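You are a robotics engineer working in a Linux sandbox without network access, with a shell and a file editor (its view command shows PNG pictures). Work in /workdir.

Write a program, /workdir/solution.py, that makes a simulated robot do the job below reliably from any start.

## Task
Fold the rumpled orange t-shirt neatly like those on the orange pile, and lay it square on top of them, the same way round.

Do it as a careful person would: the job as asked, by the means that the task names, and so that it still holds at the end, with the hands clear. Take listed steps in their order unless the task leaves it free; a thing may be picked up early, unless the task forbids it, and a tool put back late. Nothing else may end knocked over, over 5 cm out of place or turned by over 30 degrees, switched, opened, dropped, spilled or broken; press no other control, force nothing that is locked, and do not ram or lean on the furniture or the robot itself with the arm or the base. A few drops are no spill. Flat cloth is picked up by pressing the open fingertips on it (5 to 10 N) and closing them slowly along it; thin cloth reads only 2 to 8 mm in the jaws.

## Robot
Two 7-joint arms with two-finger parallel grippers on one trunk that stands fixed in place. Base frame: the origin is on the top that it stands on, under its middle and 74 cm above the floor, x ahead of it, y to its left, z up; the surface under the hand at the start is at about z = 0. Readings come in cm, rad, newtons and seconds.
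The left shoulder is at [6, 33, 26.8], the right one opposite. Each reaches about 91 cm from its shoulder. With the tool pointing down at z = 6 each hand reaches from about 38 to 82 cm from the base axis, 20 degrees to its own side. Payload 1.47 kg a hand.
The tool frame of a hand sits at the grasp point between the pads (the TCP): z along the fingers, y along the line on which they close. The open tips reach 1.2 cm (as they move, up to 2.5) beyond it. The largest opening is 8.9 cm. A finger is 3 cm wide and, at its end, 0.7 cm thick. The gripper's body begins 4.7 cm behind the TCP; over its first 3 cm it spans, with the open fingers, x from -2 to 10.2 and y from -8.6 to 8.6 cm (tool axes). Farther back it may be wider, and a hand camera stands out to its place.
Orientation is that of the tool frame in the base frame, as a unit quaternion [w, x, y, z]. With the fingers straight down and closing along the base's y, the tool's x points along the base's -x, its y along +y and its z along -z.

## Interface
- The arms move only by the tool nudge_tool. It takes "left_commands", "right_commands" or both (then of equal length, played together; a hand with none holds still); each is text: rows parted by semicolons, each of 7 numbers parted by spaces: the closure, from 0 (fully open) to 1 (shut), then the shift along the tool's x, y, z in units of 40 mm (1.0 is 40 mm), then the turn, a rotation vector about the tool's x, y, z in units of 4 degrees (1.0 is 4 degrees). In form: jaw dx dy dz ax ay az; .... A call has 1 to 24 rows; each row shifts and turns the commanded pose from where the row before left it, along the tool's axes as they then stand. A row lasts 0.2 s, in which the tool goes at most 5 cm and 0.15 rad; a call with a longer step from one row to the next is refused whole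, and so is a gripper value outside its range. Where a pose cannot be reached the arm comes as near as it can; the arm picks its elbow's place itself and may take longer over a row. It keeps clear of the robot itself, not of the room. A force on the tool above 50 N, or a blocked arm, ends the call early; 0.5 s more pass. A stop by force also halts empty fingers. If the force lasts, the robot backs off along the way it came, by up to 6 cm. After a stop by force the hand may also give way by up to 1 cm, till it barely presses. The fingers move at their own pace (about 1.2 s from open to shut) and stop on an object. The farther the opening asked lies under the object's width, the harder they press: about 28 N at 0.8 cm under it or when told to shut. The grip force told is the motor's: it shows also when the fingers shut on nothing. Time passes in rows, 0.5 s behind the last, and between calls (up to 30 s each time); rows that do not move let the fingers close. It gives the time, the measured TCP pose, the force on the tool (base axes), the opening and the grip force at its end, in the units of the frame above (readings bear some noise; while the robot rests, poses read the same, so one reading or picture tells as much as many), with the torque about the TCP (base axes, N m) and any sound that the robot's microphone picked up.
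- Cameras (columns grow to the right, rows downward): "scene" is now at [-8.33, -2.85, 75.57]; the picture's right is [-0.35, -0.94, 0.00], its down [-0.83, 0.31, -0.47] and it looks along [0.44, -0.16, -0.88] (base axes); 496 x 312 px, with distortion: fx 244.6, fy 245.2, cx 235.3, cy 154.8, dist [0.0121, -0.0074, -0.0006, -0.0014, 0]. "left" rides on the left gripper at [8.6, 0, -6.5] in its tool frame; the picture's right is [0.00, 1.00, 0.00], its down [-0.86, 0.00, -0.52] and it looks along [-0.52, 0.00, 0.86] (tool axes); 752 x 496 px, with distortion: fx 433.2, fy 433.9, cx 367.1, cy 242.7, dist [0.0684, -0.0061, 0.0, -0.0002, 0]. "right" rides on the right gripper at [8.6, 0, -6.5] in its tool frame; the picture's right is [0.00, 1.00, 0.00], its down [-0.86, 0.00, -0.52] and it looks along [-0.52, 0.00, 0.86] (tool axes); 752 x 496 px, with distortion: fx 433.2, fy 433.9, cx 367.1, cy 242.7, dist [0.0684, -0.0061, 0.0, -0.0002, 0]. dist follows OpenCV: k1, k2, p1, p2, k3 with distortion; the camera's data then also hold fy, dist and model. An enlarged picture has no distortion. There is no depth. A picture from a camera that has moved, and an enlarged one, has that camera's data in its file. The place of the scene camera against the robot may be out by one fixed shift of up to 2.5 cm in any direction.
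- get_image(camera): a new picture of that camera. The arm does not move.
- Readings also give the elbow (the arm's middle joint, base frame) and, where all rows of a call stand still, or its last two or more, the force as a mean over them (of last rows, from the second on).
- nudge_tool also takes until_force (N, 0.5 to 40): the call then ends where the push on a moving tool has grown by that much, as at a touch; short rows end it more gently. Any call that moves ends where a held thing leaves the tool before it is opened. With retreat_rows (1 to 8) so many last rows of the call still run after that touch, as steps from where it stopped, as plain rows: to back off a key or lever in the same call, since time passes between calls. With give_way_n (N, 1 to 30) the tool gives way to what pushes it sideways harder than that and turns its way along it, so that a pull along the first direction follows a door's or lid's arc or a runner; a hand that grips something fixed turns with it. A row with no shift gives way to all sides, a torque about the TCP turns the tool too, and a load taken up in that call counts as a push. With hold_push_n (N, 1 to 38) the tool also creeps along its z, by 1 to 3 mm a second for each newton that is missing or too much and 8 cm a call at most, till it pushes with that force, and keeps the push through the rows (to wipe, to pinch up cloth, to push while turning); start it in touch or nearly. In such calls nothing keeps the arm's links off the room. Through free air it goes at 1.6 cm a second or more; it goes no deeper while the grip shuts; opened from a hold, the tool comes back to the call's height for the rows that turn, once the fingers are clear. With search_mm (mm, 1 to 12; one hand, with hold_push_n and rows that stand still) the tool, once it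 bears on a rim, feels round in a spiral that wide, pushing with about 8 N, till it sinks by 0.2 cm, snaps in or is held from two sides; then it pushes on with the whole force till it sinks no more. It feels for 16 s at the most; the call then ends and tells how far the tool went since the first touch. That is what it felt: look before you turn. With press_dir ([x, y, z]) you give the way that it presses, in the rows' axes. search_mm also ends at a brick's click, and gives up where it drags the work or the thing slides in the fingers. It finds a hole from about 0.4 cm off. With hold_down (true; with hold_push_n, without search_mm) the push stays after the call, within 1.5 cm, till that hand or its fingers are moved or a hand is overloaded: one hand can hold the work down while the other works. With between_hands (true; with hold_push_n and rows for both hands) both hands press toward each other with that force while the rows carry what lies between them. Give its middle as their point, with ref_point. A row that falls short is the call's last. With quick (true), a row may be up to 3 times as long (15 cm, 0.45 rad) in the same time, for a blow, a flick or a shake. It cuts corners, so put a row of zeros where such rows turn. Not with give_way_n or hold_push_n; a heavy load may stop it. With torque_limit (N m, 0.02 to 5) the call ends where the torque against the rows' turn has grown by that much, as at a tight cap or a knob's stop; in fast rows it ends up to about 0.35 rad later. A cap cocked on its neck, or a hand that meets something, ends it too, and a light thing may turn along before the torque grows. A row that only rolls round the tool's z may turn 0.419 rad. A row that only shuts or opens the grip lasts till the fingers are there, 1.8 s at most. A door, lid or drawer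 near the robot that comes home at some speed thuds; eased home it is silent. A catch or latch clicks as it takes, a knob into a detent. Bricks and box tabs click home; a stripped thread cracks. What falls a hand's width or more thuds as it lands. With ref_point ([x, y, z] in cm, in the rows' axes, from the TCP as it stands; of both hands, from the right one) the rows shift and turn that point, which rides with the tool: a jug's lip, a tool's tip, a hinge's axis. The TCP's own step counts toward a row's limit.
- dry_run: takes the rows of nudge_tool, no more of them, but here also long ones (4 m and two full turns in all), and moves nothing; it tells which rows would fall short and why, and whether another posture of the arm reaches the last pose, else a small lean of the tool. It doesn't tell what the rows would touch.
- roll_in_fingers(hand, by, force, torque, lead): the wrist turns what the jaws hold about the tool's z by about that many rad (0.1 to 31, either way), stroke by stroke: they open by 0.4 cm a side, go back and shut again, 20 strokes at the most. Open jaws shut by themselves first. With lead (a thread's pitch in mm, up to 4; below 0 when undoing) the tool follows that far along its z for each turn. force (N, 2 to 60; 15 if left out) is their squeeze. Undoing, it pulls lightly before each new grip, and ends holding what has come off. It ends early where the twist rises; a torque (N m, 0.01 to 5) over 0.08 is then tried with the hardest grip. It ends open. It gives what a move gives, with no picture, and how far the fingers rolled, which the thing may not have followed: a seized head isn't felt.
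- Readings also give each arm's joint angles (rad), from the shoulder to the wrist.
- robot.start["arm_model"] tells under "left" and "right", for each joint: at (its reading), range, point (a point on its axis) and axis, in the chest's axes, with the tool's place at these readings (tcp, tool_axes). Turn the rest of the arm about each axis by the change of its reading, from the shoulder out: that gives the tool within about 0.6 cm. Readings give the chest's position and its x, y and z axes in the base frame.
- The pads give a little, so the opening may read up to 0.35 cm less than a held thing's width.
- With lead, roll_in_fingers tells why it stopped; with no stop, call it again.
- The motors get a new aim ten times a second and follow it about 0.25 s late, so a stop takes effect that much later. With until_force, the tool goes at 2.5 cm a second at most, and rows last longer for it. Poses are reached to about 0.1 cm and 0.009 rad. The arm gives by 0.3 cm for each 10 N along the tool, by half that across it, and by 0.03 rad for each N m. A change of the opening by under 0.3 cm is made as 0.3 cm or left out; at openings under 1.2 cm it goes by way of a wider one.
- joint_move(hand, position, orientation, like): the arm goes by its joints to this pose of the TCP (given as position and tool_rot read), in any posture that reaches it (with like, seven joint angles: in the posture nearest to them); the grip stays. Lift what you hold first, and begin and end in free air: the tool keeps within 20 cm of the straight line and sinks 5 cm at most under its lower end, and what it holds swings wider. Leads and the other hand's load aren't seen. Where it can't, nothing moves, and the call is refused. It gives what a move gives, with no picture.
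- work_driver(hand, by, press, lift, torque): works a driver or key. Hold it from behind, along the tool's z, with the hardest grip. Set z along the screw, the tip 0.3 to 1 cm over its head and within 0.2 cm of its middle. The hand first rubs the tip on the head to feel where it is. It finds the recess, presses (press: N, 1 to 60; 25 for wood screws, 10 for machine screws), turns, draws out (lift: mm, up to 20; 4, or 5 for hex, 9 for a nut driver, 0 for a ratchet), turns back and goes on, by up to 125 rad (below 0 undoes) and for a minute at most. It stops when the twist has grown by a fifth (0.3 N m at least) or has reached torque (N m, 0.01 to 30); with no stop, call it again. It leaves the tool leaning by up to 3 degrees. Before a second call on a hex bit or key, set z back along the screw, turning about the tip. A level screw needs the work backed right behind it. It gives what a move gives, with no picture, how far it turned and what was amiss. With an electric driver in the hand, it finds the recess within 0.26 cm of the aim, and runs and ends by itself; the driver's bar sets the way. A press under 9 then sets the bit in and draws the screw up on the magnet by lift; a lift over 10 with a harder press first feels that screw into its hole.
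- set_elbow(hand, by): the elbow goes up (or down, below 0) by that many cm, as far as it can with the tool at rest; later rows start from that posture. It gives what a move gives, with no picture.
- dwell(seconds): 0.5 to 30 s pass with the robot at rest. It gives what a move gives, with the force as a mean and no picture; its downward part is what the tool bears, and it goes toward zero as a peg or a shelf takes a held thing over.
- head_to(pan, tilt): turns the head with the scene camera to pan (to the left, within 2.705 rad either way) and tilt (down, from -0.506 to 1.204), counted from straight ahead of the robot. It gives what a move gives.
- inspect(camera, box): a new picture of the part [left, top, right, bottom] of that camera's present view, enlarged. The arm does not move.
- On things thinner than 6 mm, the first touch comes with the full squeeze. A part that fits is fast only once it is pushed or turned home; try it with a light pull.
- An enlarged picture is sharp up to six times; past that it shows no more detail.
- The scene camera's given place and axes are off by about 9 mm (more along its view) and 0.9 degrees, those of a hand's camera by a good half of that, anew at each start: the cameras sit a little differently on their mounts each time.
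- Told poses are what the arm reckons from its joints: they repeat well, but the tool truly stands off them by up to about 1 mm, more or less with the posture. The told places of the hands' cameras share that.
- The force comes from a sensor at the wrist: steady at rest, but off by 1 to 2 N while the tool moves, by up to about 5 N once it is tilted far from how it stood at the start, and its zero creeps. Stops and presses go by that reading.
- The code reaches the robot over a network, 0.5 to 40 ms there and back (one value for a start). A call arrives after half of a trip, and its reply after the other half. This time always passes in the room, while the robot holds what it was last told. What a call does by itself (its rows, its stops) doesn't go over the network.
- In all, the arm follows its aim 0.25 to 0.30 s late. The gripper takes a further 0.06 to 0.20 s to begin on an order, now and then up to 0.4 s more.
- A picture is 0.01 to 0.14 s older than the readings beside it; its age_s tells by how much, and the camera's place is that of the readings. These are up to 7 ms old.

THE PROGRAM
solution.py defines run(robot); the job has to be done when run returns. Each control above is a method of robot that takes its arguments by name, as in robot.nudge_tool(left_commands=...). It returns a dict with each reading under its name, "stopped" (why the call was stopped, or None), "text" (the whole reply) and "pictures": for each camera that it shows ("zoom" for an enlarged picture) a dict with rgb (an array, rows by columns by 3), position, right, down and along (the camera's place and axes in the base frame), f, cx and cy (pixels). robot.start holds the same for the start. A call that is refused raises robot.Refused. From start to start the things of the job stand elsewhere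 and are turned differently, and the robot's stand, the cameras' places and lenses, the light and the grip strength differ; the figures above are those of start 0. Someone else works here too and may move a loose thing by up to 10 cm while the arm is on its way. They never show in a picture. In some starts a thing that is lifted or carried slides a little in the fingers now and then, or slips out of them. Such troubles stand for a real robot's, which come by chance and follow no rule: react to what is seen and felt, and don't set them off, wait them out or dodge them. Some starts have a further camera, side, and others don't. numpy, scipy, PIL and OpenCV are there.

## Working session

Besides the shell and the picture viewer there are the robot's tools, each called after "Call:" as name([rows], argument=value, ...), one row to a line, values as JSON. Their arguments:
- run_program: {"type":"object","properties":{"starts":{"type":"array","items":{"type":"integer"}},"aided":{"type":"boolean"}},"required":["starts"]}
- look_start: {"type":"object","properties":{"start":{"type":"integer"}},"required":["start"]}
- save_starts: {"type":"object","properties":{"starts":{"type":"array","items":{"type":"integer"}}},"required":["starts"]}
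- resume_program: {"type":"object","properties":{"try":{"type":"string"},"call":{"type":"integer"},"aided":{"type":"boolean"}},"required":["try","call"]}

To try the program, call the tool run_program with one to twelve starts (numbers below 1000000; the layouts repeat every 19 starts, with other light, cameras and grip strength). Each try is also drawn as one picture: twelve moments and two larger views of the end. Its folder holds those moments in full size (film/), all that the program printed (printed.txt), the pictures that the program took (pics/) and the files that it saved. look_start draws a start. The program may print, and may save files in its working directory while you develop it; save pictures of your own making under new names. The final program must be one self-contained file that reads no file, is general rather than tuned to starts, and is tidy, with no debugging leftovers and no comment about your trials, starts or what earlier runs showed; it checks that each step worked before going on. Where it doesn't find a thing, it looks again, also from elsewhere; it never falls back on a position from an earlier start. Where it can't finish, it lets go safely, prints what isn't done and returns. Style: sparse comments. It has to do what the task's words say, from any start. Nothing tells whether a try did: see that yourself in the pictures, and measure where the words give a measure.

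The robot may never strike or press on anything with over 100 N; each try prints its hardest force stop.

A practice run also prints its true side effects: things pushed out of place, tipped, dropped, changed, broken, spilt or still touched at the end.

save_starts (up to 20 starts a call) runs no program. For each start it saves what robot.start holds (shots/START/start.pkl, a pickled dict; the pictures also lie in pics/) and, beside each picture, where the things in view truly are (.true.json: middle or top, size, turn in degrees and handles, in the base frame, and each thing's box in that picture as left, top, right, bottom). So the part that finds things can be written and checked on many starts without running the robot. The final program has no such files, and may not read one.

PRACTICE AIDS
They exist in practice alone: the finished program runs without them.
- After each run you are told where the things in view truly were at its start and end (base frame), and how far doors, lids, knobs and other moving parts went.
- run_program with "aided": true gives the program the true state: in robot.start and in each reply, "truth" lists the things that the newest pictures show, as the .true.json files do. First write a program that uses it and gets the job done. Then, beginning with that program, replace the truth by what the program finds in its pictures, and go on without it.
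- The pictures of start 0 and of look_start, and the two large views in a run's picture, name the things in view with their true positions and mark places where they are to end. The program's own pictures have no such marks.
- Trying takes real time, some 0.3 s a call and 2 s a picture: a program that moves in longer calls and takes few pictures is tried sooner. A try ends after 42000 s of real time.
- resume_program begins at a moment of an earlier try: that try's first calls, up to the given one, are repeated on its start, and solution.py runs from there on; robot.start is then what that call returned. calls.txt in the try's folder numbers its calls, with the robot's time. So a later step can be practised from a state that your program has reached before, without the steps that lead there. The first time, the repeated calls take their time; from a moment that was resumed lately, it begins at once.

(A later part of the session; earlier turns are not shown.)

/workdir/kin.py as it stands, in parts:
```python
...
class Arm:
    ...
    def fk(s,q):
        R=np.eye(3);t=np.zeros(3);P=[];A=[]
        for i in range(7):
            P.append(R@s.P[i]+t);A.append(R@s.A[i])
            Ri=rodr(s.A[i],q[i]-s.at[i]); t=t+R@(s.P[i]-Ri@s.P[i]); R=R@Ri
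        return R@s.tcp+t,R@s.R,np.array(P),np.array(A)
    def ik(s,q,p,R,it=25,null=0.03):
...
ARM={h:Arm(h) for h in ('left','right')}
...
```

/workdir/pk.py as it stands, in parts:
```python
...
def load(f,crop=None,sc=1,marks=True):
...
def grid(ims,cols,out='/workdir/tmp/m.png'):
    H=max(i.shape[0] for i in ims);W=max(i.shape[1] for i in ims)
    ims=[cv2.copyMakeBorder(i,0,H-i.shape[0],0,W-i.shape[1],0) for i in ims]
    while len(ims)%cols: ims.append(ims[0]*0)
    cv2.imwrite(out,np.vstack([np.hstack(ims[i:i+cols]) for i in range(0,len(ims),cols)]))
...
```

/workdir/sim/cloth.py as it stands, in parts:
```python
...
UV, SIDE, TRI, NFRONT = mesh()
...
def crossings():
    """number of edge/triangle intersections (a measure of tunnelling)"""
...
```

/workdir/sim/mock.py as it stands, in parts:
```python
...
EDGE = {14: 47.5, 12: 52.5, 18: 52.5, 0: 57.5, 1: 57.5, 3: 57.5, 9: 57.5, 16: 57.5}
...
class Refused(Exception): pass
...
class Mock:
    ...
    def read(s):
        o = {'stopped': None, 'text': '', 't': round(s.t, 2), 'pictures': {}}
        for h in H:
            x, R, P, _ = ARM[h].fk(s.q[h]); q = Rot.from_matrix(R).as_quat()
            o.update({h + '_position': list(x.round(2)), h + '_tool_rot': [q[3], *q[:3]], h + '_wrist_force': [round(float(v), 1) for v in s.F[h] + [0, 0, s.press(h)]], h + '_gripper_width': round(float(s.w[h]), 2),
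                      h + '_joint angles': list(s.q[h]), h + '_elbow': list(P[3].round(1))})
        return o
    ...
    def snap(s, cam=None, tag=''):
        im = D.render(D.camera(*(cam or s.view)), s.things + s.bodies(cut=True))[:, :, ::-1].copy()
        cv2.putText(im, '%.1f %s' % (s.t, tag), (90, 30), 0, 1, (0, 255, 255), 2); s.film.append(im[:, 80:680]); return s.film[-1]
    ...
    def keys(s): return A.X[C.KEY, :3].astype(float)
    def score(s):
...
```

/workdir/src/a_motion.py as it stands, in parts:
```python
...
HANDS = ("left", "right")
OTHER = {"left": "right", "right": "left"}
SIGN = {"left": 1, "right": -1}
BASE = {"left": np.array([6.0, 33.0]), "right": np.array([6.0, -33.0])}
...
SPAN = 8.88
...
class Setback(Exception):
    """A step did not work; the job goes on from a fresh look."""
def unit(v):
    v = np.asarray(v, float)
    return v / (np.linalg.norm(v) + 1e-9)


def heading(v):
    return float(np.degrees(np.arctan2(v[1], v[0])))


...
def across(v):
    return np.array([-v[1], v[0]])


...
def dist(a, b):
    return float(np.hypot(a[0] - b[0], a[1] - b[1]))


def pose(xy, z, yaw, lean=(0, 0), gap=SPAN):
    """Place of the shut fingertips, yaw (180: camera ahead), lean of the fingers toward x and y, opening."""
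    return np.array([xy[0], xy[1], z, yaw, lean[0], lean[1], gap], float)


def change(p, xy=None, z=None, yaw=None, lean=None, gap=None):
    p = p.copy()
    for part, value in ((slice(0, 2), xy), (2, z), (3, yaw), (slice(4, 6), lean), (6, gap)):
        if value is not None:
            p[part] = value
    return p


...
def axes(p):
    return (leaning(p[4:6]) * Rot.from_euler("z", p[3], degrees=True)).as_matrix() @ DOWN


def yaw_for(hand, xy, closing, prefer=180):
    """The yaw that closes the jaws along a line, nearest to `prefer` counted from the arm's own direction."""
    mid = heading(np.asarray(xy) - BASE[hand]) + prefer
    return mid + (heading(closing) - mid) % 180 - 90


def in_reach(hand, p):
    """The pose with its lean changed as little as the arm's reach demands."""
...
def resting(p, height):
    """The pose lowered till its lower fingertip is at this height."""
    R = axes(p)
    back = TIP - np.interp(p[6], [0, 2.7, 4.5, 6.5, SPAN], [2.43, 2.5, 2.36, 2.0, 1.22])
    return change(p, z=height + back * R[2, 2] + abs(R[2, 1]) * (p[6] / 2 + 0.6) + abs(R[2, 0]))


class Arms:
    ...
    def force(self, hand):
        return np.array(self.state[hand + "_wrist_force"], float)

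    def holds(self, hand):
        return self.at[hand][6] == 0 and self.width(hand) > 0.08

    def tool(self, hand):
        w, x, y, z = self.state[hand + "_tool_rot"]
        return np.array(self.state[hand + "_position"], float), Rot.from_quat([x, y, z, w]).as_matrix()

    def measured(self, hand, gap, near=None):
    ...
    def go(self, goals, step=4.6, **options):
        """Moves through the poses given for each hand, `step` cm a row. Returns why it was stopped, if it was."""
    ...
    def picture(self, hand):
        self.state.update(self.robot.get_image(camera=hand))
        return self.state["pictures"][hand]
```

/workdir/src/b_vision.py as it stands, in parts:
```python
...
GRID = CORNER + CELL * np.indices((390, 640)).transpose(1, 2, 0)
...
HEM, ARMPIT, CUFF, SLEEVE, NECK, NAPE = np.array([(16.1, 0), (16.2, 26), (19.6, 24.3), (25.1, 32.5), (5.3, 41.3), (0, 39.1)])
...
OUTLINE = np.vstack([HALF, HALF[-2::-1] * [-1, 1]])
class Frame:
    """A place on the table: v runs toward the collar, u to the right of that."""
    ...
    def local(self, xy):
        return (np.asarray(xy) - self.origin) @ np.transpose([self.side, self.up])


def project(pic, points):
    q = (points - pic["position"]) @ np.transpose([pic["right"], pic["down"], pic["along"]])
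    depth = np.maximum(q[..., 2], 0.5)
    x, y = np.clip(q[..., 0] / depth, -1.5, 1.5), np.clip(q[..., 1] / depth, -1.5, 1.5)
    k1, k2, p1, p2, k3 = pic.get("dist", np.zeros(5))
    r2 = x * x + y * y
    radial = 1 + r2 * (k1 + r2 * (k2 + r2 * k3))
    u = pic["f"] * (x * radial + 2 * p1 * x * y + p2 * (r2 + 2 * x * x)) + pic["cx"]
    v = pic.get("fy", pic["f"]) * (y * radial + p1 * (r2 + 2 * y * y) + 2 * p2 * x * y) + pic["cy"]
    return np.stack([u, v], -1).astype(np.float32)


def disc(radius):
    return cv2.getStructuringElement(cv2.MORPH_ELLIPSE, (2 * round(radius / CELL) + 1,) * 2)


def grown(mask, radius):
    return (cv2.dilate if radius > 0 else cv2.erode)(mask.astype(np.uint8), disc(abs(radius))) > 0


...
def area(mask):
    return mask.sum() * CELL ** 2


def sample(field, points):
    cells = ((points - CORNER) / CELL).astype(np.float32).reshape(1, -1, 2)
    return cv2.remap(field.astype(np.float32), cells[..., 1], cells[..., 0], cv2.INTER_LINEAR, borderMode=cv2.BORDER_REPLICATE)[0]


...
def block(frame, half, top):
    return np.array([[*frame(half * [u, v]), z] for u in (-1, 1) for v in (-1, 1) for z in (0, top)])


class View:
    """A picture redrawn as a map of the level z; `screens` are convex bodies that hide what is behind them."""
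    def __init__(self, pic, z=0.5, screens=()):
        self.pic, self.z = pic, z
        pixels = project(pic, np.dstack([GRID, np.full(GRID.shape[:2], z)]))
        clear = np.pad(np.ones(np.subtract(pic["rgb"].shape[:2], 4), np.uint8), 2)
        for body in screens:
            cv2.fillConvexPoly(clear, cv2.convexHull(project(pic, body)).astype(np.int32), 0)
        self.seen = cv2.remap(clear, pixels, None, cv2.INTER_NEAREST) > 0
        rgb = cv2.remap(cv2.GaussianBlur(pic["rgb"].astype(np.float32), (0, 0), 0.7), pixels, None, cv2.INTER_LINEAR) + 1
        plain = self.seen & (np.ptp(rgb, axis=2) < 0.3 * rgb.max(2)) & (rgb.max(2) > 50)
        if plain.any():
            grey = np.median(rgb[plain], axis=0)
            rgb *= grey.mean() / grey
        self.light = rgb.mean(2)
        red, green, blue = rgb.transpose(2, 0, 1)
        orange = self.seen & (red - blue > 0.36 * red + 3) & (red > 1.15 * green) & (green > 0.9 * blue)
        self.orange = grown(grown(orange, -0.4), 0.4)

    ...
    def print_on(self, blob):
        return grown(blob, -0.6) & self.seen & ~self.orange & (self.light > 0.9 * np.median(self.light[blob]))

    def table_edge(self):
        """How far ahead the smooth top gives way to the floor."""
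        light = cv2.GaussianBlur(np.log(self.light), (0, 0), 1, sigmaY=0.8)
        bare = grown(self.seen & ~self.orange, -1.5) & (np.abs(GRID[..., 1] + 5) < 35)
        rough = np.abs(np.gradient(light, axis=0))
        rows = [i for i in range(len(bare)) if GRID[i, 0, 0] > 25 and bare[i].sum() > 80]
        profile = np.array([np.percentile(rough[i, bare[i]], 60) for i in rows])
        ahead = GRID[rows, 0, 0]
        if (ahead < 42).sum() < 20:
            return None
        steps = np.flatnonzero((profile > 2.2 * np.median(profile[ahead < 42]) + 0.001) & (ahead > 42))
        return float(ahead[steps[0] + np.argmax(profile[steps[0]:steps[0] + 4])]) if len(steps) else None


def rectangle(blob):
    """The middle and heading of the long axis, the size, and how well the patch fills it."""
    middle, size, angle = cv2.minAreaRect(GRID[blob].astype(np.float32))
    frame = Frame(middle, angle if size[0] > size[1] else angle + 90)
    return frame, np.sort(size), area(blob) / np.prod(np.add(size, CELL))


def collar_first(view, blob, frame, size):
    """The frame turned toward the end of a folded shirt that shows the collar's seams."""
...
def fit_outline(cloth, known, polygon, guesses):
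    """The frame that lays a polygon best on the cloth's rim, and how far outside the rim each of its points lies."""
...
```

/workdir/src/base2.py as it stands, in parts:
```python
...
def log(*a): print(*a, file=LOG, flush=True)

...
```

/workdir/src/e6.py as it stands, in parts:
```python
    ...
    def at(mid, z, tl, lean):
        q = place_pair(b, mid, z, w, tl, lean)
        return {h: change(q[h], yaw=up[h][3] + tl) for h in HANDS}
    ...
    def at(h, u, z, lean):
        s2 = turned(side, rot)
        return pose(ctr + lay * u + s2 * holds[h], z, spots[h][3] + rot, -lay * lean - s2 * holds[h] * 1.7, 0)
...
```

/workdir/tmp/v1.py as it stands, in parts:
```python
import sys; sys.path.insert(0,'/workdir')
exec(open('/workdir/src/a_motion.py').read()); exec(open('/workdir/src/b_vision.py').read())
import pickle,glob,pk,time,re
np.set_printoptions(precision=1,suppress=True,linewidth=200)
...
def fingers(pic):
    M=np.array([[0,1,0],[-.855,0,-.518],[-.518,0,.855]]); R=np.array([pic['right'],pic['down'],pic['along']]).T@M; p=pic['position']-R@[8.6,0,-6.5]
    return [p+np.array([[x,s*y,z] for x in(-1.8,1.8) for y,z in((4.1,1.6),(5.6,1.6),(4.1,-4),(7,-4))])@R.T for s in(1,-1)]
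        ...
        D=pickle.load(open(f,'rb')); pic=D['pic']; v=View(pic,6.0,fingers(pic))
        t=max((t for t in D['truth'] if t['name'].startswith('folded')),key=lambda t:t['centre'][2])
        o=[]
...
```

```bash
cd /workdir; python3 - <<'E'
s=open('tmp/v1.py').read()
s=s.replace("for t in D['truth'] if","for t in [t for g in glob.glob(f'/workdir/shots/{s}/pics/*.true.json') for t in json.load(open(g))['things']] if").replace("import pickle,","import json,pickle,")
open('tmp/v1.py','w').write(s)
E
python3 tmp/v1.py 2>&1 | sed 's/np.float64//g; s/np.float32//g; s/array//g; s/, dtype=float32//g'
```

```text
1 [-1.1, -0.7, None, -0.7, -0.9, None]
     a.pkl (([-0. , -0.6]), (0.1), ([18. , 21.7]), (0.92), (2.8), 59) ('other', (0.72))
     c.pkl (([ 0.1, -0.5]), (0.7), ([18. , 21.6]), (0.91), (2.8), 59) ('other', (0.65))
11 [-1.3, -0.5, None, -0.7, None, None]
     a.pkl (([-0.8, -0.5]), (1.0), ([17.4, 22. ]), (0.91), (2.6), 58) ('other', (0.71))
     c.pkl (([-0.9, -0. ]), (1.0), ([17.6, 21.8]), (0.86), (3.6), 57) ('other', (0.75))
12 [-6.9, -0.1, None, 0.1, -0.3, -0.1]
     a.pkl (([0.9, 0. ]), (0.0), ([17.8, 21.6]), (0.92), (2.7), 59) ('other', (0.72))
     c.pkl (([0.8, 0.8]), (0.0), ([18.2, 21.4]), (0.92), (2.7), 57)
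14 [-5.3, -0.9, -5.3, -1.1, -1.1, -0.7]
     a.pkl (([-0.1,  0.2]), (1.0), ([18. , 21.8]), (0.92), (2.9), 62) ('other', (0.72))
     c.pkl (([-0.1,  0.5]), (1.0), ([18.6, 21.4]), (0.92), (3.0), 61)
18 [-1.9, -0.5, -1.7, -0.1, -1.5, -0.1]
     a.pkl (([-0.6, -0. ]), (1.7), ([17.9, 21.7]), (0.91), (2.9), 60) ('other', (0.72))
     c.pkl (([-0.5,  0. ]), (1.1), ([18.2, 21.6]), (0.91), (2.9), 58) ('other', (0.69))
3 [-0.7, -0.1, None, -0.1, -0.7, None]
     a.pkl (([0.5, 0.3]), (0.4), ([18.2, 21.8]), (0.91), (2.9), 63) ('other', (0.72))
     c.pkl (([0.5, 0.7]), (1.2), ([18.7, 21.4]), (0.88), (2.8), 61) ('other', (0.61))
6 [-1.3, -0.1, None, -0.1, None, None]
     a.pkl (([-0.4, -0.5]), (0.2), ([18., 22.]), (0.9), (2.8), 59) ('other', (0.63))
     c.pkl (([-0.4, -0.4]), (0.6), ([17.8, 22.1]), (0.91), (2.8), 61) ('other', (0.69))
7 [-14.3, -4.7, -13.9, 0.1, -14.3, None]
     a.pkl (([-0.1, -0.2]), (2.8), ([17.9, 21.9]), (0.9), (2.3), 61) ('other', (0.59))
     c.pkl (([0.2, 0.2]), (0.5), ([18.4, 21.5]), (0.91), (2.7), 59)
10 [-18.1, -1.1, -18.3, -1.1, -0.5, -1.1, None, -1.5]
     l1_l.pkl ('other', (0.64)) (([ 1. , -0.8]), (0.8), ([18.5, 21.9]), (0.91), (2.3), 58)
     s0_l.pkl (([ 0.8, -0.6]), (0.1), ([17.9, 21.9]), (0.91), (2.4), 59) ('other', (0.7))
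15 [-0.3, -0.1, None, None, -0.3, -0.1, None, None]
     l1_l.pkl ('other', (0.72)) (([ 0.6, -0.5]), (0.8), ([18.5, 22.2]), (0.88), (2.5), 62)
     s0_l.pkl (([ 0.6, -0.2]), (1.5), ([18. , 22.1]), (0.91), (2.8), 62) ('other', (0.67))
4 [-1.3, -0.7, -1.3, -0.9, -1.3, -0.7, None, None]
     l1_l.pkl ('other', (0.7)) (([-0.2,  0.3]), (1.3), ([18.7, 22.2]), (0.9), (2.6), 62)
     s0_l.pkl (([-0.2,  0.5]), (2.1), ([18.1, 22.2]), (0.91), (2.7), 61) ('other', (0.72))
5 [-20.1, -20.3, -19.7, -0.3, -0.9, -0.3, -19.5, None]
     l1_l.pkl ('other', (0.68)) (([ 0.8, -0.7]), (0.7), ([17.8, 22.1]), (0.92), (1.9), 60)
     s0_l.pkl (([ 0.7, -0.4]), (0.8), ([17.7, 21.9]), (0.91), (2.2), 61) ('other', (0.67))
6 [-0.1, -1.3, -0.1, -1.1, 0.1, -1.3, None, None]
     l1_l.pkl ('other', (0.68)) (([ 1.1, -0.2]), (-0.3), ([18.1, 21.8]), (0.91), (3.1), 63)
     s0_l.pkl (([1. , 0.1]), (-0.2), ([17.8, 21.6]), (0.91), (2.5), 60) ('other', (0.61))
8 [-0.5, -0.3, -0.5, -0.3, -0.5, -0.3, None, None]
     l1_l.pkl ('other', (0.7)) (([ 1.1, -1. ]), (0.1), ([18.4, 21.4]), (0.62), (2.6), 0)
     s0_l.pkl (([ 0.8, -0.4]), (0.7), ([17.9, 21.4]), (0.91), (2.9), 57) ('other', (0.68))
```

```bash
cd /workdir; cat > tmp/v2.py <<'E'
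exec(open('/workdir/tmp/v1.py').read().split("if __name__")[0])
ims=[]
for f in ('005_start7/a','005_start7/b','008_start5/l1_r','008_start10/l1_l','005_start14/a','008_start15/l2_r','008_start6/l1_r','005_start18/a'):
    pic=pickle.load(open(f'/workdir/runs/{f}.pkl','rb'))['pic']; v=View(pic,0,fingers(pic))
    light = cv2.GaussianBlur(np.log(v.light), (0, 0), 1, sigmaY=0.8)
    bare = grown(v.seen & ~v.orange, -1.5) & (np.abs(GRID[..., 1] + 5) < 35)
    rough = np.abs(np.gradient(light, axis=0))
    prof=np.array([np.percentile(rough[i,bare[i]],60) if bare[i].sum()>80 else 0 for i in range(len(bare))])
    im=cv2.cvtColor(np.clip((v.light-np.median(v.light[bare]))*2.5+128,0,255).astype(np.uint8),cv2.COLOR_GRAY2BGR)[:,130:480].copy()
    cv2.polylines(im,[np.c_[prof*8000,np.arange(len(prof))].astype(np.int32)],False,(0,0,255)); ims.append(im[130:])
pk.grid(ims,4)
E
python3 tmp/v2.py
```

```text
(no output)
```

View /workdir/tmp/m.png

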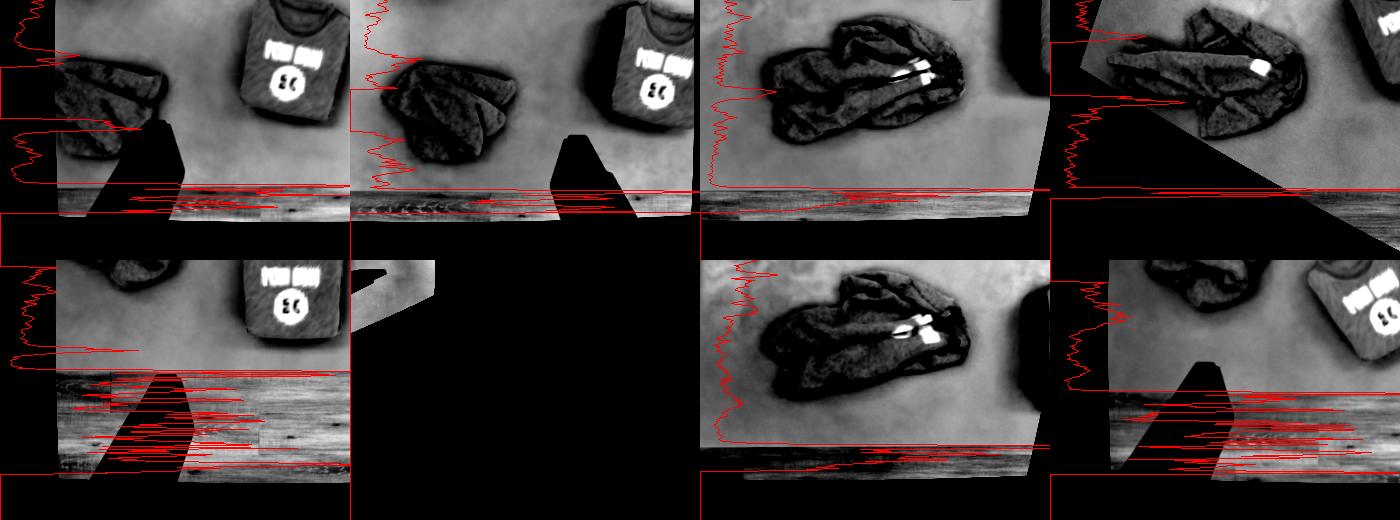

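```bash
cd /workdir
python3 - <<'E'
s=open('src/b_vision.py').read()
a=s.index('        light = cv2.GaussianBlur(np.log(self.light)'); b=s.index('\n\ndef rectangle')
s=s[:a]+'''        light = cv2.GaussianBlur(np.log(self.light), (0, 0), 2, sigmaY=0.7)
        rough = np.abs(light - cv2.GaussianBlur(light, (1, 9), 0))
        bare = grown(self.seen, -1.4) & ~grown(self.orange, 3) & (np.abs(GRID[..., 1] + 5) < 38)
        rows = np.array([np.log(np.median(r[b]) + 1e-4) if b.sum() > 50 else np.nan for r, b in zip(rough, bare)])
        steps = np.array([rows[i:i + 15].mean() - rows[i - 15:i].mean() if GRID[i, 0, 0] > 35 else 0 for i in range(len(rows))])
        best = np.argmax(np.nan_to_num(steps))
        return float(GRID[best, 0, 0] + 0.7) if steps[best] > 0.5 else None
'''+s[b:]
s=s.replace('for i in range(len(rows))])','for i in range(len(rows) - 15)])')
open('src/b_vision.py','w').write(s)
E
python3 tmp/v1.py 2>&1 | grep -v '^ '
```

```text
1 [-1.2, -0.8, -1.0, -0.6, -0.8, -0.8]
11 [-1.2, -0.6, None, -0.6, -3.0, None]
12 [-0.2, 0.0, -0.2, 0.2, -0.2, 0.0]
14 [-1.2, -0.8, -1.2, -0.8, -1.0, -0.8]
18 [-1.8, -0.4, -1.6, -0.2, -1.4, 0.0]
3 [-0.6, -0.2, -0.6, -0.2, -0.6, -0.6]
6 [-1.4, -0.2, -1.0, 0.2, -3.0, None]
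7 [-1.4, -0.2, -0.8, 0.0, -2.8, None]
10 [-0.6, -1.0, -0.6, -1.0, -0.4, -1.0, None, -3.2]
15 [-0.2, -0.2, None, None, -0.2, -0.2, None, None]
4 [-1.2, -0.8, -1.2, -0.8, -1.2, -0.8, None, None]
5 [-0.8, -0.6, -0.8, -0.4, -0.8, -0.4, None, None]
6 [0.0, -1.2, 0.0, -1.2, 0.0, -1.2, None, -3.6]
8 [-0.6, -0.4, -0.6, -0.4, -0.6, -0.4, None, None]
```

```bash
cd /workdir; python3 - <<'E'
s=open('src/b_vision.py').read()
s=s.replace("return np.stack([u, v], -1).astype(np.float32)","return np.stack([u, v], -1)")
s=s.replace("np.full(GRID.shape[:2], z)]))\n","np.full(GRID.shape[:2], z)])).astype(np.float32)\n")
s=s.replace("cv2.convexHull(project(pic, body)).astype(np.int32)","cv2.convexHull(project(pic, body).astype(np.int32))")
s=s.replace('''def disc(radius):''','''def remounted(pic, error):
    """The picture with its camera shifted and turned in its own axes."""
    R = np.array([pic["right"], pic["down"], pic["along"]])
    right, down, along = Rot.from_rotvec(error[3:], degrees=True).as_matrix() @ R
    return {**pic, "position": pic["position"] + error[:3] @ R, "right": right, "down": down, "along": along}


def triangulate(sightings, guess):
    """A mark's place and the hand cameras' mounting errors, from (hand, picture, pixel) sightings of it."""
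    def misses(x):
        errors = dict(zip(HANDS, x[3:].reshape(2, 6)))
        return np.concatenate([project(remounted(pic, errors[h]), x[:3]) - pixel for h, pic, pixel in sightings] + [x[3:] / 0.35])

    fit = least_squares(misses, np.r_[guess, np.zeros(12)])
    return fit.x[:3], dict(zip(HANDS, fit.x[3:].reshape(2, 6))), np.abs(fit.fun[:-12]).max()


def disc(radius):''')
open('src/b_vision.py','w').write(s)
s=open('src/a_motion.py').read()
s+='''
    def fingers(self, hand):
        tcp, R = self.tool(hand)
        half = self.width(hand) / 2
        tip = 1.6 if half > 4 else 2.8
        shape = np.array([(x, y, z) for x in (-1.8, 1.8) for y, z in ((half - 0.3, tip), (half + 1.2, tip), (half - 0.3, -4), (half + 2.6, -4))])
        return [tcp + shape * [1, side, 1] @ R.T for side in (1, -1)]

    def raise_elbow(self, hand):
        """Takes out the sideways drift of the elbow; the hand must be in free air."""
        if abs(self.state[hand + "_joint angles"][2]) < 0.55:
            return
        tcp, R = self.tool(hand)
        turn = heading((tcp - 27 * R[:, 2])[:2] - BASE[hand])
        like = np.radians([-SIGN[hand] * turn, -20, 0, 100, 0, 85, SIGN[hand] * (self.at[hand][3] - turn - 180)])
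        try:
            self.state.update(self.robot.joint_move(hand=hand, position=tcp.tolist(), orientation=list(self.state[hand + "_tool_rot"]), like=like.tolist()))
        except self.robot.Refused:
            self.state.update(self.robot.set_elbow(hand=hand, by=15))
        self.at[hand] = self.measured(hand, self.at[hand][6], self.at[hand][3])
'''
open('src/a_motion.py','w').write(s)
E
cat > src/c_skills.py <<'E'


BITE = 2.2
PARK = {"left": pose([38, 34], 42, 170, (12, 0)), "right": pose([38, -38], 36, 180, (8, 0))}
OVERHEAD = pose([41, -15], 53, 180, (23, 0))


def camera_over(xy, height, yaw):
    """The pose from which the hand's camera looks straight down on a place."""
    return pose(xy + 4.2 * way(yaw), height - 11.7, yaw, -24 * way(yaw))


def grip(hand, edge, outward, prefer=170, lean=(0, 0), bite=BITE, gap=4.4, slope=0):
    """Open and shut pose for pinching an edge. The jaws are turned to stay level where the hand has to lean."""
    lean = in_reach(hand, pose(edge - outward * bite / 2, 0, 0, lean - outward * slope))[4:6]
    options = [way(heading(outward) + turn) for turn in sorted(range(-70, 71, 5), key=abs)]
    closing = min(options, key=lambda d: max(-slope - 4 - d @ lean, d @ lean - 3, 0))
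    half = gap / 2 * (closing @ outward)
    middle = edge + outward * (half - bite)
    wide = pose(middle, 0, yaw_for(hand, middle, closing, prefer), lean, gap)
    return wide, change(wide, xy=middle - closing * half, gap=0)


def arc(start, end, lean, bow):
    """Poses that turn a held edge over, like a page, from where it is to the place `end`."""
    high = bow * dist(start, end) / 2
    path = []
    for angle in np.linspace(0, np.pi, 9)[1:]:
        part = (1 - np.cos(angle)) / 2
        p = start + (change(end, lean=lean) - start) * part
        path.append(change(p, z=p[2] + high * np.sin(angle)))
    return path


class Job:
    def __init__(self, robot):
        self.arms = Arms(robot)
        self.mount = {h: np.zeros(6) for h in HANDS}
        self.edge = self.pile = self.size = self.top = self.mark = None

    # Looking

    def view(self, hand, z=0.5, behind_pile=True):
        pic = self.arms.picture(hand)
        screens = self.arms.fingers(hand)
        if behind_pile:
            screens.append(block(self.pile, self.size / 2 + 1.3, self.top + 0.3))
        return View(remounted(pic, self.mount[hand]), z, screens)

    def travel(self, goals):
        """Moves free hands, rising first where they are low."""
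        arms = self.arms
        arms.go({h: [change(arms[h], z=max(arms[h][2], 16)), g, g] for h, g in goals.items()}, 11)

    def park(self, **goals):
        self.travel(goals)
        for h in goals:
            self.arms.raise_elbow(h)

    def shirt(self, hand):
        """A view from this hand, and the shirt in it."""
        view = self.view(hand)
        work = (np.abs(GRID[..., 1]) < 50) & (GRID[..., 0] > 3) & (GRID[..., 0] < self.edge + 1)
        blobs = [b & work for b in view.blobs() if area(b & work) > 40]
        if not blobs:
            raise Setback("the shirt is not in view")
        return view, max(blobs, key=area)

    def overview(self):
        self.park(left=PARK["left"], right=OVERHEAD)
        return self.shirt("right")

    def folded_in(self, view):
        """The most rectangular patch with a print, as its patch and the middle of the print."""
        found = [(rectangle(b)[2], i, b) for i, b in enumerate(view.blobs()) if area(b) > 200 and area(view.print_on(b)) > 15]
        if not found or max(found)[0] < 0.78:
            return None
        blob = max(found)[2]
        return blob, np.r_[GRID[view.print_on(blob)].mean(0), view.z]

    def survey(self):
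        """Finds the table's far edge and the pile, and lines the cameras up on the pile's print."""
        for shift in (0, -14, 14):
            self.travel({"left": pose([42, 25 + shift], 48, 180, (24, 0)), "right": pose([44, -20 + shift], 50, 180, (30, 0))})
            views = {h: self.view(h, 5, False) for h in HANDS}
            found = self.folded_in(views["left"])
            if found:
                break
        else:
            raise Setback("the pile is not in view")
        mark = found[1]
        sightings = []

        def sight(hand, goals):
            self.travel(goals)
            view = self.view(hand, mark[2], False)
            prints = [view.print_on(b) for b in view.blobs() if sample(b, mark[:2])[0] > 0]
            if not prints or area(prints[0]) < 15:
                raise Setback("the pile's print is not in view")
            sightings.append((hand, view.pic, project(view.pic, np.r_[GRID[prints[0]].mean(0), view.z])))

        self.mount = {h: np.zeros(6) for h in HANDS}
        azimuth = heading(mark[:2] - BASE["left"])
        sight("left", {"left": camera_over(mark[:2], 50, azimuth + 265), "right": pose([42, -28], 50, 180, (20, 0))})
        sight("left", {"left": camera_over(mark[:2], 50, azimuth + 95)})
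        sight("left", {"left": camera_over(mark[:2] + [18, 6], 50, 175)})
        sight("right", {"left": change(PARK["left"], xy=[38, max(34, mark[1] + 14)]), "right": pose([44, mark[1] - 27], 50, 180, (26, 0))})
        self.mark, self.mount, miss = triangulate(sightings, mark)
        if miss > 4 or not 1 < self.mark[2] < 15:
            raise Setback("the sightings of the pile disagree")
        self.top = self.mark[2]
        self.measure_pile(View(remounted(sightings[1][1], self.mount["left"]), self.top - 0.6))
        edges = [View(remounted(v.pic, self.mount[h]), 0).table_edge() for h, v in views.items()]
        if not any(edges):
            raise Setback("the table's edge is not in view")
        self.edge = max(e for e in edges if e)

    def measure_pile(self, view):
        found = self.folded_in(view)
        if not found:
            raise Setback("the pile is not in view")
        frame, self.size, _ = rectangle(found[0])
        self.pile = collar_first(view, found[0], frame, self.size)[0]
        self.mark = found[1]

    def room(self):
        """The y at which the pile begins."""
        return block(self.pile, self.size / 2 + 0.7, 0)[:, 1].min()

    # Gripping

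    def pinch(self, grips, thick=0.0, clear=6.0):
        """Presses the open fingertips on the cloth and closes them along it."""
        arms = self.arms
        wide = {h: g[0] for h, g in grips.items()}
        arms.go({h: [change(arms[h], z=max(arms[h][2], clear + 4)), change(p, z=clear + 6), change(p, z=clear), resting(p, thick + 2.5), resting(p, thick + 2.5)]
                 for h, p in wide.items()}, 9)
        rest = {h: arms.force(h)[2] for h in grips}
        height = {h: thick + 0.05 for h in grips}
        arms.go({h: [resting(p, height[h] + up) for up in (1.0, 0.3, 0, 0)] for h, p in wide.items()})
        for _ in range(6):
            push = {h: arms.force(h)[2] - rest[h] for h in grips}
            light = [h for h in grips if push[h] < 2.5 and height[h] > -0.05]
            for h in grips:
                height[h] = max(height[h] + np.clip((push[h] - 7) / 25, -0.28, 0.6), -0.1)
            if not light:
                break
            arms.go({h: [resting(p, height[h])] * 2 for h, p in wide.items()})
        arms.go({h: [resting(a + (b - a) * part, height[h]) for part in (0, 0.25, 0.5, 0.7)] + [change(resting(b, height[h]), gap=1.2), resting(b, height[h])]
                 for h, (a, b) in grips.items()})
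        self.check_hold(*grips)

    def check_hold(self, *hands):
        for h in hands:
            if not self.arms.holds(h):
                raise Setback(f"the {h} hand holds no cloth")

    def carry(self, goals, step=6.5):
        """Moves hands that hold the shirt."""
        holding = [h for h in HANDS if self.arms.holds(h)]
        stopped = self.arms.go(goals, step)
        if stopped:
            raise Setback(stopped)
        self.check_hold(*holding)

    def release(self, away):
        """Opens each hand where it is and draws it off the cloth in the given direction."""
        paths = {}
        for h, direction in away.items():
            p = change(self.arms[h], gap=3.6)
            paths[h] = [p, change(p, xy=p[:2] + 1.5 * direction, z=p[2] + 0.6), change(p, xy=p[:2] + 2.5 * direction, z=p[2] + 3), change(p, xy=p[:2] + 2.5 * direction, z=p[2] + 8)]
        self.arms.go(paths)

    # Spreading

    def take_heap(self, skip):
        """Takes the rumpled shirt by a part that sticks out; returns the hand that holds it."""
        view, blob = self.overview()
        points = GRID[grown(grown(blob, -1), 1)]
        middle = points.mean(0)
        tips = []
        for end, outward in sorted((tip_of(points, way(a)) for a in range(0, 360, 20)), key=lambda t: -dist(t[0], middle)):
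            free = 13 < end[0] < self.edge - 2.5 and min(dist(end, b) for b in BASE.values()) > 17 and sample(grown(view.seen, -2.5), end)[0] > 0.5
            if free and all(dist(end, t[0]) > 7 for t in tips):
                tips.append((end, outward))
        if not tips:
            raise Setback("no part of the shirt can be reached")
        end, outward = tips[skip % len(tips)]
        hand = min(HANDS, key=lambda h: abs(dist(end, BASE[h]) - 42))
        if hand == "left":
            self.travel({"right": PARK["right"]})
        self.pinch({hand: grip(hand, end, outward, bite=3.2, gap=5.4)}, thick=0.7, clear=10)
        return hand

    def take_lowest(self, holder):
        """Lets the shirt hang from one hand, lays it out, and takes what hung lowest with the other."""
        arms, free = self.arms, OTHER[holder]
        far = min(self.edge - 8, 47)
        start, end = np.array(([far, -25], [27, 17]) if holder == "left" else ([far, min(self.room() - 8, 2)], [far - 13, -41]))
        back = unit(start - end)
        turn = np.clip(arms[holder][3] - heading(arms[holder][:2] - BASE[holder]), 130, 230)
        high = pose(start, 54, heading(start - BASE[holder]) + turn, (10, 0), 0)
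        low = pose(end, self.top + 7, heading(end - BASE[holder]) + turn, (0, 0), 0)
        aside = PARK[free]
        watch = pose(start + [1, 0] - 4 * back, 38, 180, (18, 0))
        self.carry({holder: [change(arms[holder], z=max(arms[holder][2], 25)), high, high, high], free: [aside]}, 7.5)
        self.carry({holder: [(high + low) / 2, low, low], free: [aside, (aside + watch) / 2, watch]}, 6)
        view, blob = self.shirt(free)
        tip, outward = tip_of(GRID[blob], back)
        if dist(tip, end) < 24:
            self.release({holder: -back})
            self.travel({holder: PARK[holder]})
        self.pinch({free: grip(free, tip, outward, prefer=150)}, thick=0.1)

    def stretch(self, yaws, rise=0.0):
        """Hangs the shirt between the hands, the left one higher by `rise`, and returns how far apart they get."""
        arms = self.arms

        def apart(length):
            half = np.sqrt(length ** 2 - rise ** 2) / 2
            return {h: pose([42, -13 + SIGN[h] * half], 42 + SIGN[h] * rise / 2, yaws[h], (0, 0), 0) for h in HANDS}

        length = max(np.linalg.norm(arms["left"][:3] - arms["right"][:3]) - 3, 22)
        self.carry({h: [change(arms[h], z=max(arms[h][2], 14)), p, p] for h, p in apart(length).items()}, 7)
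        arms.go(apart(60), 2, until_force=2.5)
        self.check_hold(*HANDS)
        return np.linalg.norm(arms["left"][:3] - arms["right"][:3])

    def line(self, x, y, width, z, lean, ahead=0.0, rise=0.0):
        """Both hands side by side, the right one at x, y, z and the left one `ahead` of it toward the robot."""
        return {"left": pose([x - ahead, y + width], z + rise, self.arms["left"][3], (lean, 0), 0),
                "right": pose([x, y], z, self.arms["right"][3], (lean, 0), 0)}

    def sweep(self, *lines):
        self.carry({h: [line[h] for line in lines] for h in HANDS})

    def lay_out(self, length):
        """Draws the shirt over the far edge onto the table and keeps hold of it."""
        width, edge = length - 1.5, self.edge
        y = np.clip(self.room() - 2 - width, -40, -30)
        height = max(self.top + 3, 4.5 + (58 - edge) / 0.85)
        self.sweep(self.line(edge - 1, y + 3, width, 40, 20), self.line(edge + 2, y + 3, width, height, 22),
                   self.line(36, y, width, height, 15), self.line(24, y, width, height, 0))

    def take_apex(self):
        """With the shirt laid out along a diagonal, moves the left hand to the sleeve that sticks out."""
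        arms = self.arms
        middle = (arms["left"][1] + arms["right"][1]) / 2
        self.release({"left": way(90)})
        self.park(left=pose([min(self.edge - 8, 48), middle + 6], 40, 170, (20, 0)))
        view, blob = self.shirt("left")
        tip, outward = tip_of(GRID[blob], way(0))
        beside_right = tip[1] < middle
        self.pinch({"left": grip("left", tip, outward, prefer=145 if beside_right else 260)})
        return beside_right

    def take_hem(self):
        """With the shirt laid out by its sleeves, moves the right hand to the hem's left corner."""
        y = self.arms["left"][1]
        self.release({"right": way(-90)})
        self.park(right=pose([min(self.edge - 8, 48), y - 20], 40, 180, (20, 0)))
        view, blob = self.shirt("right")
        points = GRID[blob]
        corner, _ = tip_of(points[points[:, 0] > points[:, 0].max() - 12], way(45))
        self.pinch({"right": grip("right", corner - [1.3, 0], way(90), prefer=150)})

    def lay_by_side(self, length):
        """Lays the shirt by a sleeve and a hem corner. If its print comes up, takes it by the far side instead."""
        edge, ahead = self.edge, SLEEVE[0] - HEM[0] - 0.4
        width = np.sqrt(length ** 2 - ahead ** 2) - 2
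        y = np.clip(self.room() - 1.5 - NECK[1], -40, -28) + 1.3
        pause = self.line(edge - 25 + ahead, y, width, 4, 15, ahead, 2)
        pause["left"][4] = min(35, 2 * (edge - 36))
        self.sweep(self.line(edge + 1, y, width, 40, 20, 0, ahead), self.line(edge + 3, y, width, 5, 20, 0, ahead),
                   self.line(edge - 6, y, width, 3, 15, ahead - 2, 3), pause)
        view = self.view("left", 1.0)
        chest = np.linalg.norm(GRID - [edge - 3, y + 28], axis=2) < 10
        if not any(area(view.print_on(b) & chest) > 6 for b in view.blobs()):
            end = self.line(np.clip(edge - 41, 19.5, 22), y, width, 1.0, 0, ahead)
            end["left"][4] = -12
            self.sweep(end)
            return True
        end = self.line(23, y, width, max(2, 4.5 + (57 - edge) / 0.85), 0, ahead)
        end["left"][2] = 7.5 + (65 - edge) / 0.9
        self.sweep(end)
        self.release({"left": way(90), "right": way(-90)})
        view, blob = self.overview()
        points = GRID[blob]
        sleeve, outward = tip_of(points[points[:, 1] > y + 16], way(0))
        corner, _ = tip_of(points[points[:, 1] < y + 16], way(-45))
        self.pinch({"left": grip("left", sleeve, outward, prefer=130), "right": grip("right", corner + [0, 1.3], way(0), prefer=90)})
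        return False

    def spread(self, attempt):
        """Leaves the shirt flat and face down, collar to the left, with its near side in the hands."""
        arms = self.arms
        holder = self.take_heap(attempt)
        for turn in range(5):
            self.take_lowest(holder)
            if arms.holds(holder):
                length = self.stretch({"left": 90, "right": 90})
                if length > 48.5:
                    break
                if turn == 2:
                    self.lay_out(length)
                    self.take_apex()
                    holder = "right"
                self.release({holder: way(90 * SIGN[holder])})
            holder = OTHER[holder]
        else:
            raise Setback("no two opposite corners were found")
        self.lay_out(length)
        if self.take_apex():
            yaws = {"left": 90, "right": 260}
        else:
            length = self.stretch({"left": 255, "right": 260})
            if not 39 < length < 50:
                raise Setback("the hands do not hold the two sleeves")
            self.lay_out(length)
            self.take_hem()
            yaws = {"left": 90, "right": 90}
        for _ in range(3):
            length = self.stretch(yaws, SLEEVE[0] - HEM[0])
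            if not 29 < length < 40:
                raise Setback("the hands do not hold one side")
            if self.lay_by_side(length):
                return
            yaws = {"left": 90, "right": 90}
        raise Setback("the shirt does not come to lie face down")

    # Folding

    def turn_over(self, ends, lean, bow, away):
        self.carry({h: arc(self.arms[h], end, lean[h], bow) for h, end in ends.items()}, 4.6)
        self.release({h: away for h in ends})

    def fold_near_side(self):
        arms = self.arms
        crease = self.size[0] / 2 + 0.6
        flap = {"left": SLEEVE[0] - 2.6 - crease, "right": HEM[0] - BITE - crease}
        expected = Frame(arms["right"][:2] + [HEM[0] - BITE, -1.3], 90)
        ends = {h: change(arms[h], xy=arms[h][:2] + [2 * flap[h], 0], z=1.3) for h in HANDS}
        self.turn_over(ends, {h: (-25, 0) for h in HANDS}, 0.7, way(0))
        return expected

    def fold_far_side(self, expected):
        view, blob = self.overview()
        half = self.size[0] / 2
        known = view.seen & (GRID[..., 0] < self.edge - 0.5) & (expected.local(GRID)[..., 0] > 3 - half)
        frame, overlap, rim, misses = fit_outline(blob, known, OUTLINE, [Frame(expected.origin, 90 + a) for a in (-8, 0, 8)])
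        u, v = frame.local(GRID[blob]).T
        near = [np.percentile(u[np.abs(v - at) < 4], 0.7) if (np.abs(v - at) < 4).any() else 0 for at in (6, 33)]
        body = rim[:, 0] < HEM[0] + 0.5
        self.note("near fold", frame.origin, frame.angle, overlap, near, np.percentile(np.abs(misses[body]), [50, 90, 100]), np.abs(misses[~body]).max())
        if overlap < 0.88 or np.percentile(np.abs(misses[body]), 90) > 1.5 or np.abs(np.add(near, half)).max() > 2.2:
            raise Setback("the shirt does not lie flat")
        width = 2 * half + np.clip(-0.6 * (near[1] + half), -0.8, 0.8)
        line = [frame([side + width + 0.6, at]) for side, at in zip(near, (6, 33))]
        outward = -across(unit(line[1] - line[0]))
        points = GRID[blob & (GRID[..., 0] < self.edge - 0.6)]
        sleeve, pointing = tip_of(points[v[GRID[blob][:, 0] < self.edge - 0.6] > 20], frame.side)
        corner = min(frame([HEM[0] - misses[np.argmin(np.linalg.norm(rim - [HEM[0], 3], axis=1))], 1.6]), np.array([self.edge - 0.6, frame([HEM[0], 1.6])[1]]), key=lambda p: p[0])
        self.pinch({"left": grip("left", sleeve, unit(pointing + 2 * frame.side), prefer=130), "right": grip("right", corner, frame.side, prefer=90)})
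        ends = {}
        for h in HANDS:
            p = self.arms[h]
            ends[h] = change(p, xy=p[:2] - 2 * outward * ((p[:2] - line[0]) @ outward), z=1.7)
        self.turn_over(ends, {h: 25 * outward for h in HANDS}, 0.7, -outward)

    def folded(self, z):
        """The frame at the right-hand end of the folded shirt, its size, and how well it fills that."""
        self.park(left=PARK["left"], right=OVERHEAD)
        view = self.view("right", z)
        blobs = view.blobs()
        if not blobs:
            raise Setback("the shirt is not in view")
        frame, size, fill = rectangle(blobs[0])
        if abs(frame.up[1]) < 0.7:
            frame, size = Frame(frame.origin, frame.angle + 90), size[::-1]
        frame = Frame(frame.origin, frame.angle + 180 * (frame.up[1] < 0))
        self.note("folded", frame.origin, frame.angle, size, fill)
        return Frame(frame([0, -size[1] / 2]), frame.angle), size, fill

    def fold_hem(self):
        frame, (width, length), fill = self.folded(0.9)
        if abs(width - self.size[0]) > 2.6 or abs(length - NECK[1]) > 3 or fill < 0.85:
            raise Setback("the sides are not folded square")
        grips = {h: grip(h, frame([SIGN[h] * (width / 2 - 1.9), 0.3]), -frame.up, prefer=p, lean=-SIGN[h] * 12 * frame.side) for h, p in (("left", 245), ("right", 170))}
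        self.pinch(grips, thick=0.25)
        crease = length - self.size[1] - 0.9
        ends = {}
        for h in HANDS:
            u, v = frame.local(self.arms[h][:2])
            ends[h] = change(self.arms[h], xy=frame([u, 2 * crease - v]), z=2.6, yaw=frame.angle + 90)
        self.turn_over(ends, {h: -SIGN[h] * 12 * frame.side - 25 * frame.up for h in HANDS}, 0.7, frame.up)

    def stack(self):
        """Takes the folded shirt by its fold, and lays it on the pile with the other face up."""
        arms = self.arms
        frame, (width, length), fill = self.folded(1.2)
        if np.abs(np.subtract((width, length), self.size)).max() > 2.8 or fill < 0.82:
            raise Setback("the shirt is not folded square")
        self.travel({"left": camera_over(self.pile.origin + [3, 0], 50, 150), "right": change(OVERHEAD, xy=[42, -26])})
        self.measure_pile(self.view("left", self.top - 0.6, False))
        pile, slope, bite = self.pile, 20, 2.8
        spots = {"left": 1.9 - width / 2, "right": width / 2 - 1.9}
        grips = {h: grip(h, frame([u, 0]), -frame.up, prefer=(240, 150)[u > 0], lean=-1.6 * u * frame.side, bite=bite, gap=5.5, slope=slope) for h, u in spots.items()}
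        self.pinch(grips, thick=0.1)
        turn = wrap(pile.angle + 180 - frame.angle)

        def held(place, z, lean):
            """Both hands across a frame whose v runs toward the pile's far end."""
            return {h: pose(place([u, 0]), z, place.angle + 90, -1.6 * u * place.side - lean * place.up, 0) for h, u in spots.items()}

        def over(v, z, lean):
            return held(Frame(pile([0, -v]), frame.angle + turn), self.top + z, lean)

        half = self.size[1] / 2
        start = over(-half - 0.5, length + 1, 15)
        midway = Frame((frame([0, 14]) + pile([0, half])) / 2 + [5, 0], frame.angle + turn / 2)
        self.sweep(held(Frame(frame([0, 9]), frame.angle), 14, -5), held(Frame(frame([0, 15]), frame.angle), length + 6, 0),
                   held(midway, self.top + length + 2, 5), start, start, start)
        end = length / 2 - bite
        self.carry({h: [over(v, z, lean)[h] for v, z, lean in ((-half, length - 4, 15), (-2, 11, 20), (end - 3, 4, 28), (end, 1.5, 30))] for h in HANDS}, 4)
        self.release({h: -pile.up for h in HANDS})

    def let_go(self):
        arms = self.arms
        holding = [h for h in HANDS if arms.holds(h)]
        if holding and max(arms[h][2] for h in holding) > 18:
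            shift = [min(self.edge - 14, 36), -14] - np.mean([arms[h][:2] for h in holding], axis=0)
            arms.go({h: [change(arms[h], xy=arms[h][:2] + shift, z=z) for z in (max(arms[h][2], 30), 14)] for h in holding}, 6)
        arms.go({h: change(arms[h], gap=SPAN) for h in HANDS})
        self.park(**PARK)

    def note(self, *a): pass


def run(robot):
    job = Job(robot)
    job.survey()
    job.note("survey", job.edge, job.pile.origin, job.pile.angle, job.size, job.top, job.mount)
    for attempt in range(3):
        try:
            job.spread(attempt)
            job.fold_far_side(job.fold_near_side())
            job.fold_hem()
            job.stack()
            job.park(**PARK)
            return
        except Setback as setback:
            job.note("SETBACK", setback)
            job.let_go()
E
cat >> sim/mock.py <<'E'
    def joint_move(s, hand, position, orientation, like=None):
        w, x, y, z = orientation; q, e, a = ARM[hand].ik(like, np.array(position), Rot.from_quat([x, y, z, w]).as_matrix(), it=60)
        if e > 0.3 or a > 0.03: raise Refused('no posture')
        s.q[hand] = q; s.run({hand: ARM[hand].fk(q)[:2]}, 1.5); return s.read()
    def set_elbow(s, hand, by): s.note('set_elbow'); return s.read()
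E
cat > sim/go.py <<'E'
"""usage: go.py start [key=value ...]; runs the sources on the mock, with a film in tmp/f<start>.png"""
import sys,time,types,mock,pk,numpy as np,cv2,pickle
np.set_printoptions(precision=1,suppress=True,linewidth=220)
def load():
    S=types.ModuleType('S'); src=''.join(open(f'/workdir/src/{n}.py').read() for n in ('a_motion','b_vision','c_skills')); open('/workdir/tmp/all.py','w').write(src)
    exec(compile(src,'/workdir/tmp/all.py','exec'),S.__dict__); return S
TOP=((34,0,125),(34,0,0),(1,0,0),760)
NAMES=['H','H','S','S','N']
def held(m,h):
    G=m.grip[h]
    if not G: return '-'
    uv=mock.C.UV[G['i']]; c=uv.mean(0)
    return '(%.0f,%.0f%s%s w%.2f)'%(*c,' spread' if np.ptp(uv,axis=0).max()>8 else '',{2:' F',1:' B',3:''}[int(2*(mock.C.SIDE[G['i']]>=0).any()+(mock.C.SIDE[G['i']]<=0).any())],G['w'])
def hook(S,m,quiet=False,after=('take_heap','take_lowest','lay_out','take_apex','take_hem','lay_by_side','fold_near_side','fold_far_side','fold_hem','stack')):
    fmt=lambda a:[np.round(x,2) if isinstance(x,(float,np.floating,list)) else x for x in a]
    S.Job.note=lambda self,*a: print('  t=%.0f'%m.t,*fmt(a))
    def wrap(n,snap):
        f=getattr(S.Job,n)
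        def g(self,*a,**k):
            try: r=f(self,*a,**k); return r
            except Exception: r='FAIL'; raise
            finally:
                if not quiet: print('t=%.0f'%m.t,n,*fmt([r] if isinstance(r,(bool,float,str,np.bool_)) else []),held(m,'left'),held(m,'right'),'x%d'%mock.C.crossings(),flush=True)
                if snap: m.snap(TOP,n)
        setattr(S.Job,n,g)
    for n in after: wrap(n,True)
    wrap('stretch',False)
def film(m,out,cols=6,k=0.5): pk.grid([cv2.resize(i,None,fx=k,fy=k,interpolation=cv2.INTER_AREA) for i in m.film],cols,out)
if __name__=='__main__':
    s=int(sys.argv[1]); kw={k:eval(v) for k,v in (a.split('=') for a in sys.argv[2:])}
    S=load(); m=mock.Mock(s,**kw); hook(S,m); t=time.time()
    try: S.run(m)
    finally:
        m.snap(TOP,'end'); film(m,f'/workdir/tmp/f{s}.png'); print('RESULT',s,m.score(),'t=%.0f awake=%.0f real=%.0f'%(m.t,m.awake,time.time()-t))
E
cat > sim/x2.py <<'E'
"""second half from a flat face-up shirt"""
import sys,go,mock,numpy as np
s=int(sys.argv[1]); kw={k:eval(v) for k,v in (a.split('=') for a in sys.argv[2:])}
S=go.load(); E=mock.EDGE.get(s%19,62.5); x=min(33,E-27); m=mock.Mock(s,flat=([x,-40 if E<55 else -37],0,1),**kw); go.hook(S,m)
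j=S.Job(m)
try:
    j.survey(); print('survey',j.edge-m.E,j.pile.origin-m.pile['centre'][:2],round(S.wrap(j.pile.angle-90-m.pile['yaw']),1),j.size,round(j.top,2),m.t)
    K=m.keys()[:,:2]
    j.pinch({'left':S.grip('left',K[3],S.way(0),prefer=130),'right':S.grip('right',K[1]+[0,1.3],S.way(0),prefer=90)})
    j.lay_by_side(j.stretch({'left':90,'right':90},9))
    j.fold_far_side(j.fold_near_side()); j.fold_hem(); m.every=0.6; j.stack(); j.park(**S.PARK)
finally:
    m.snap(go.TOP,'end'); go.film(m,f'/workdir/tmp/f{s}.png'); print(m.score(),m.t)
E
cd sim; ls heaps | wc -l; time python3 x2.py 6 2>&1 | tail -50
```

```text
21
   ! t=0.2 BOXES right
   ! t=3.3 BOXES right
   ! t=6.4 BOXES right
   ! t=9.5 BOXES right
survey 7.105427357601002e-15 [0.  0.1] 0.2 [19.4 23.3] 5.7 11.899999999999835
t=24 stretch 39.83 (24,32 w0.34) (14,1 w0.34) x0
t=29 lay_by_side True (24,32 w0.34) (14,1 w0.34) x0
t=33 fold_near_side - - x0
  t=35 near fold [ 32.1 -27.9] 85.97 0.95 [-6.9 -8.4] [0.  0.7 1.4] 0.65
t=35 fold_far_side FAIL - - x0
{'ok': False, 'edges': [-3.4, -50.8, 7.5, -29.2], 'size': [33.9, 40.5], 'neck': [-5.4, -22.5], 'over': 6, 'fill': 0.73, 'top': -3.8} 35.019999999999875
Traceback (most recent call last):
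  File "/workdir/sim/x2.py", line 11, in <module>
    j.fold_far_side(j.fold_near_side()); j.fold_hem(); m.every=0.6; j.stack(); j.park(**S.PARK)
    ~~~~~~~~~~~~~~~^^^^^^^^^^^^^^^^^^^^
  File "/workdir/sim/go.py", line 20, in g
    try: r=f(self,*a,**k); return r
           ~^^^^^^^^^^^^^
  File "/workdir/tmp/all.py", line 718, in fold_far_side
    raise Setback("the shirt does not lie flat")
S.Setback: the shirt does not lie flat
real	0m18.147s
user	0m13.518s
sys	0m0.261s
```

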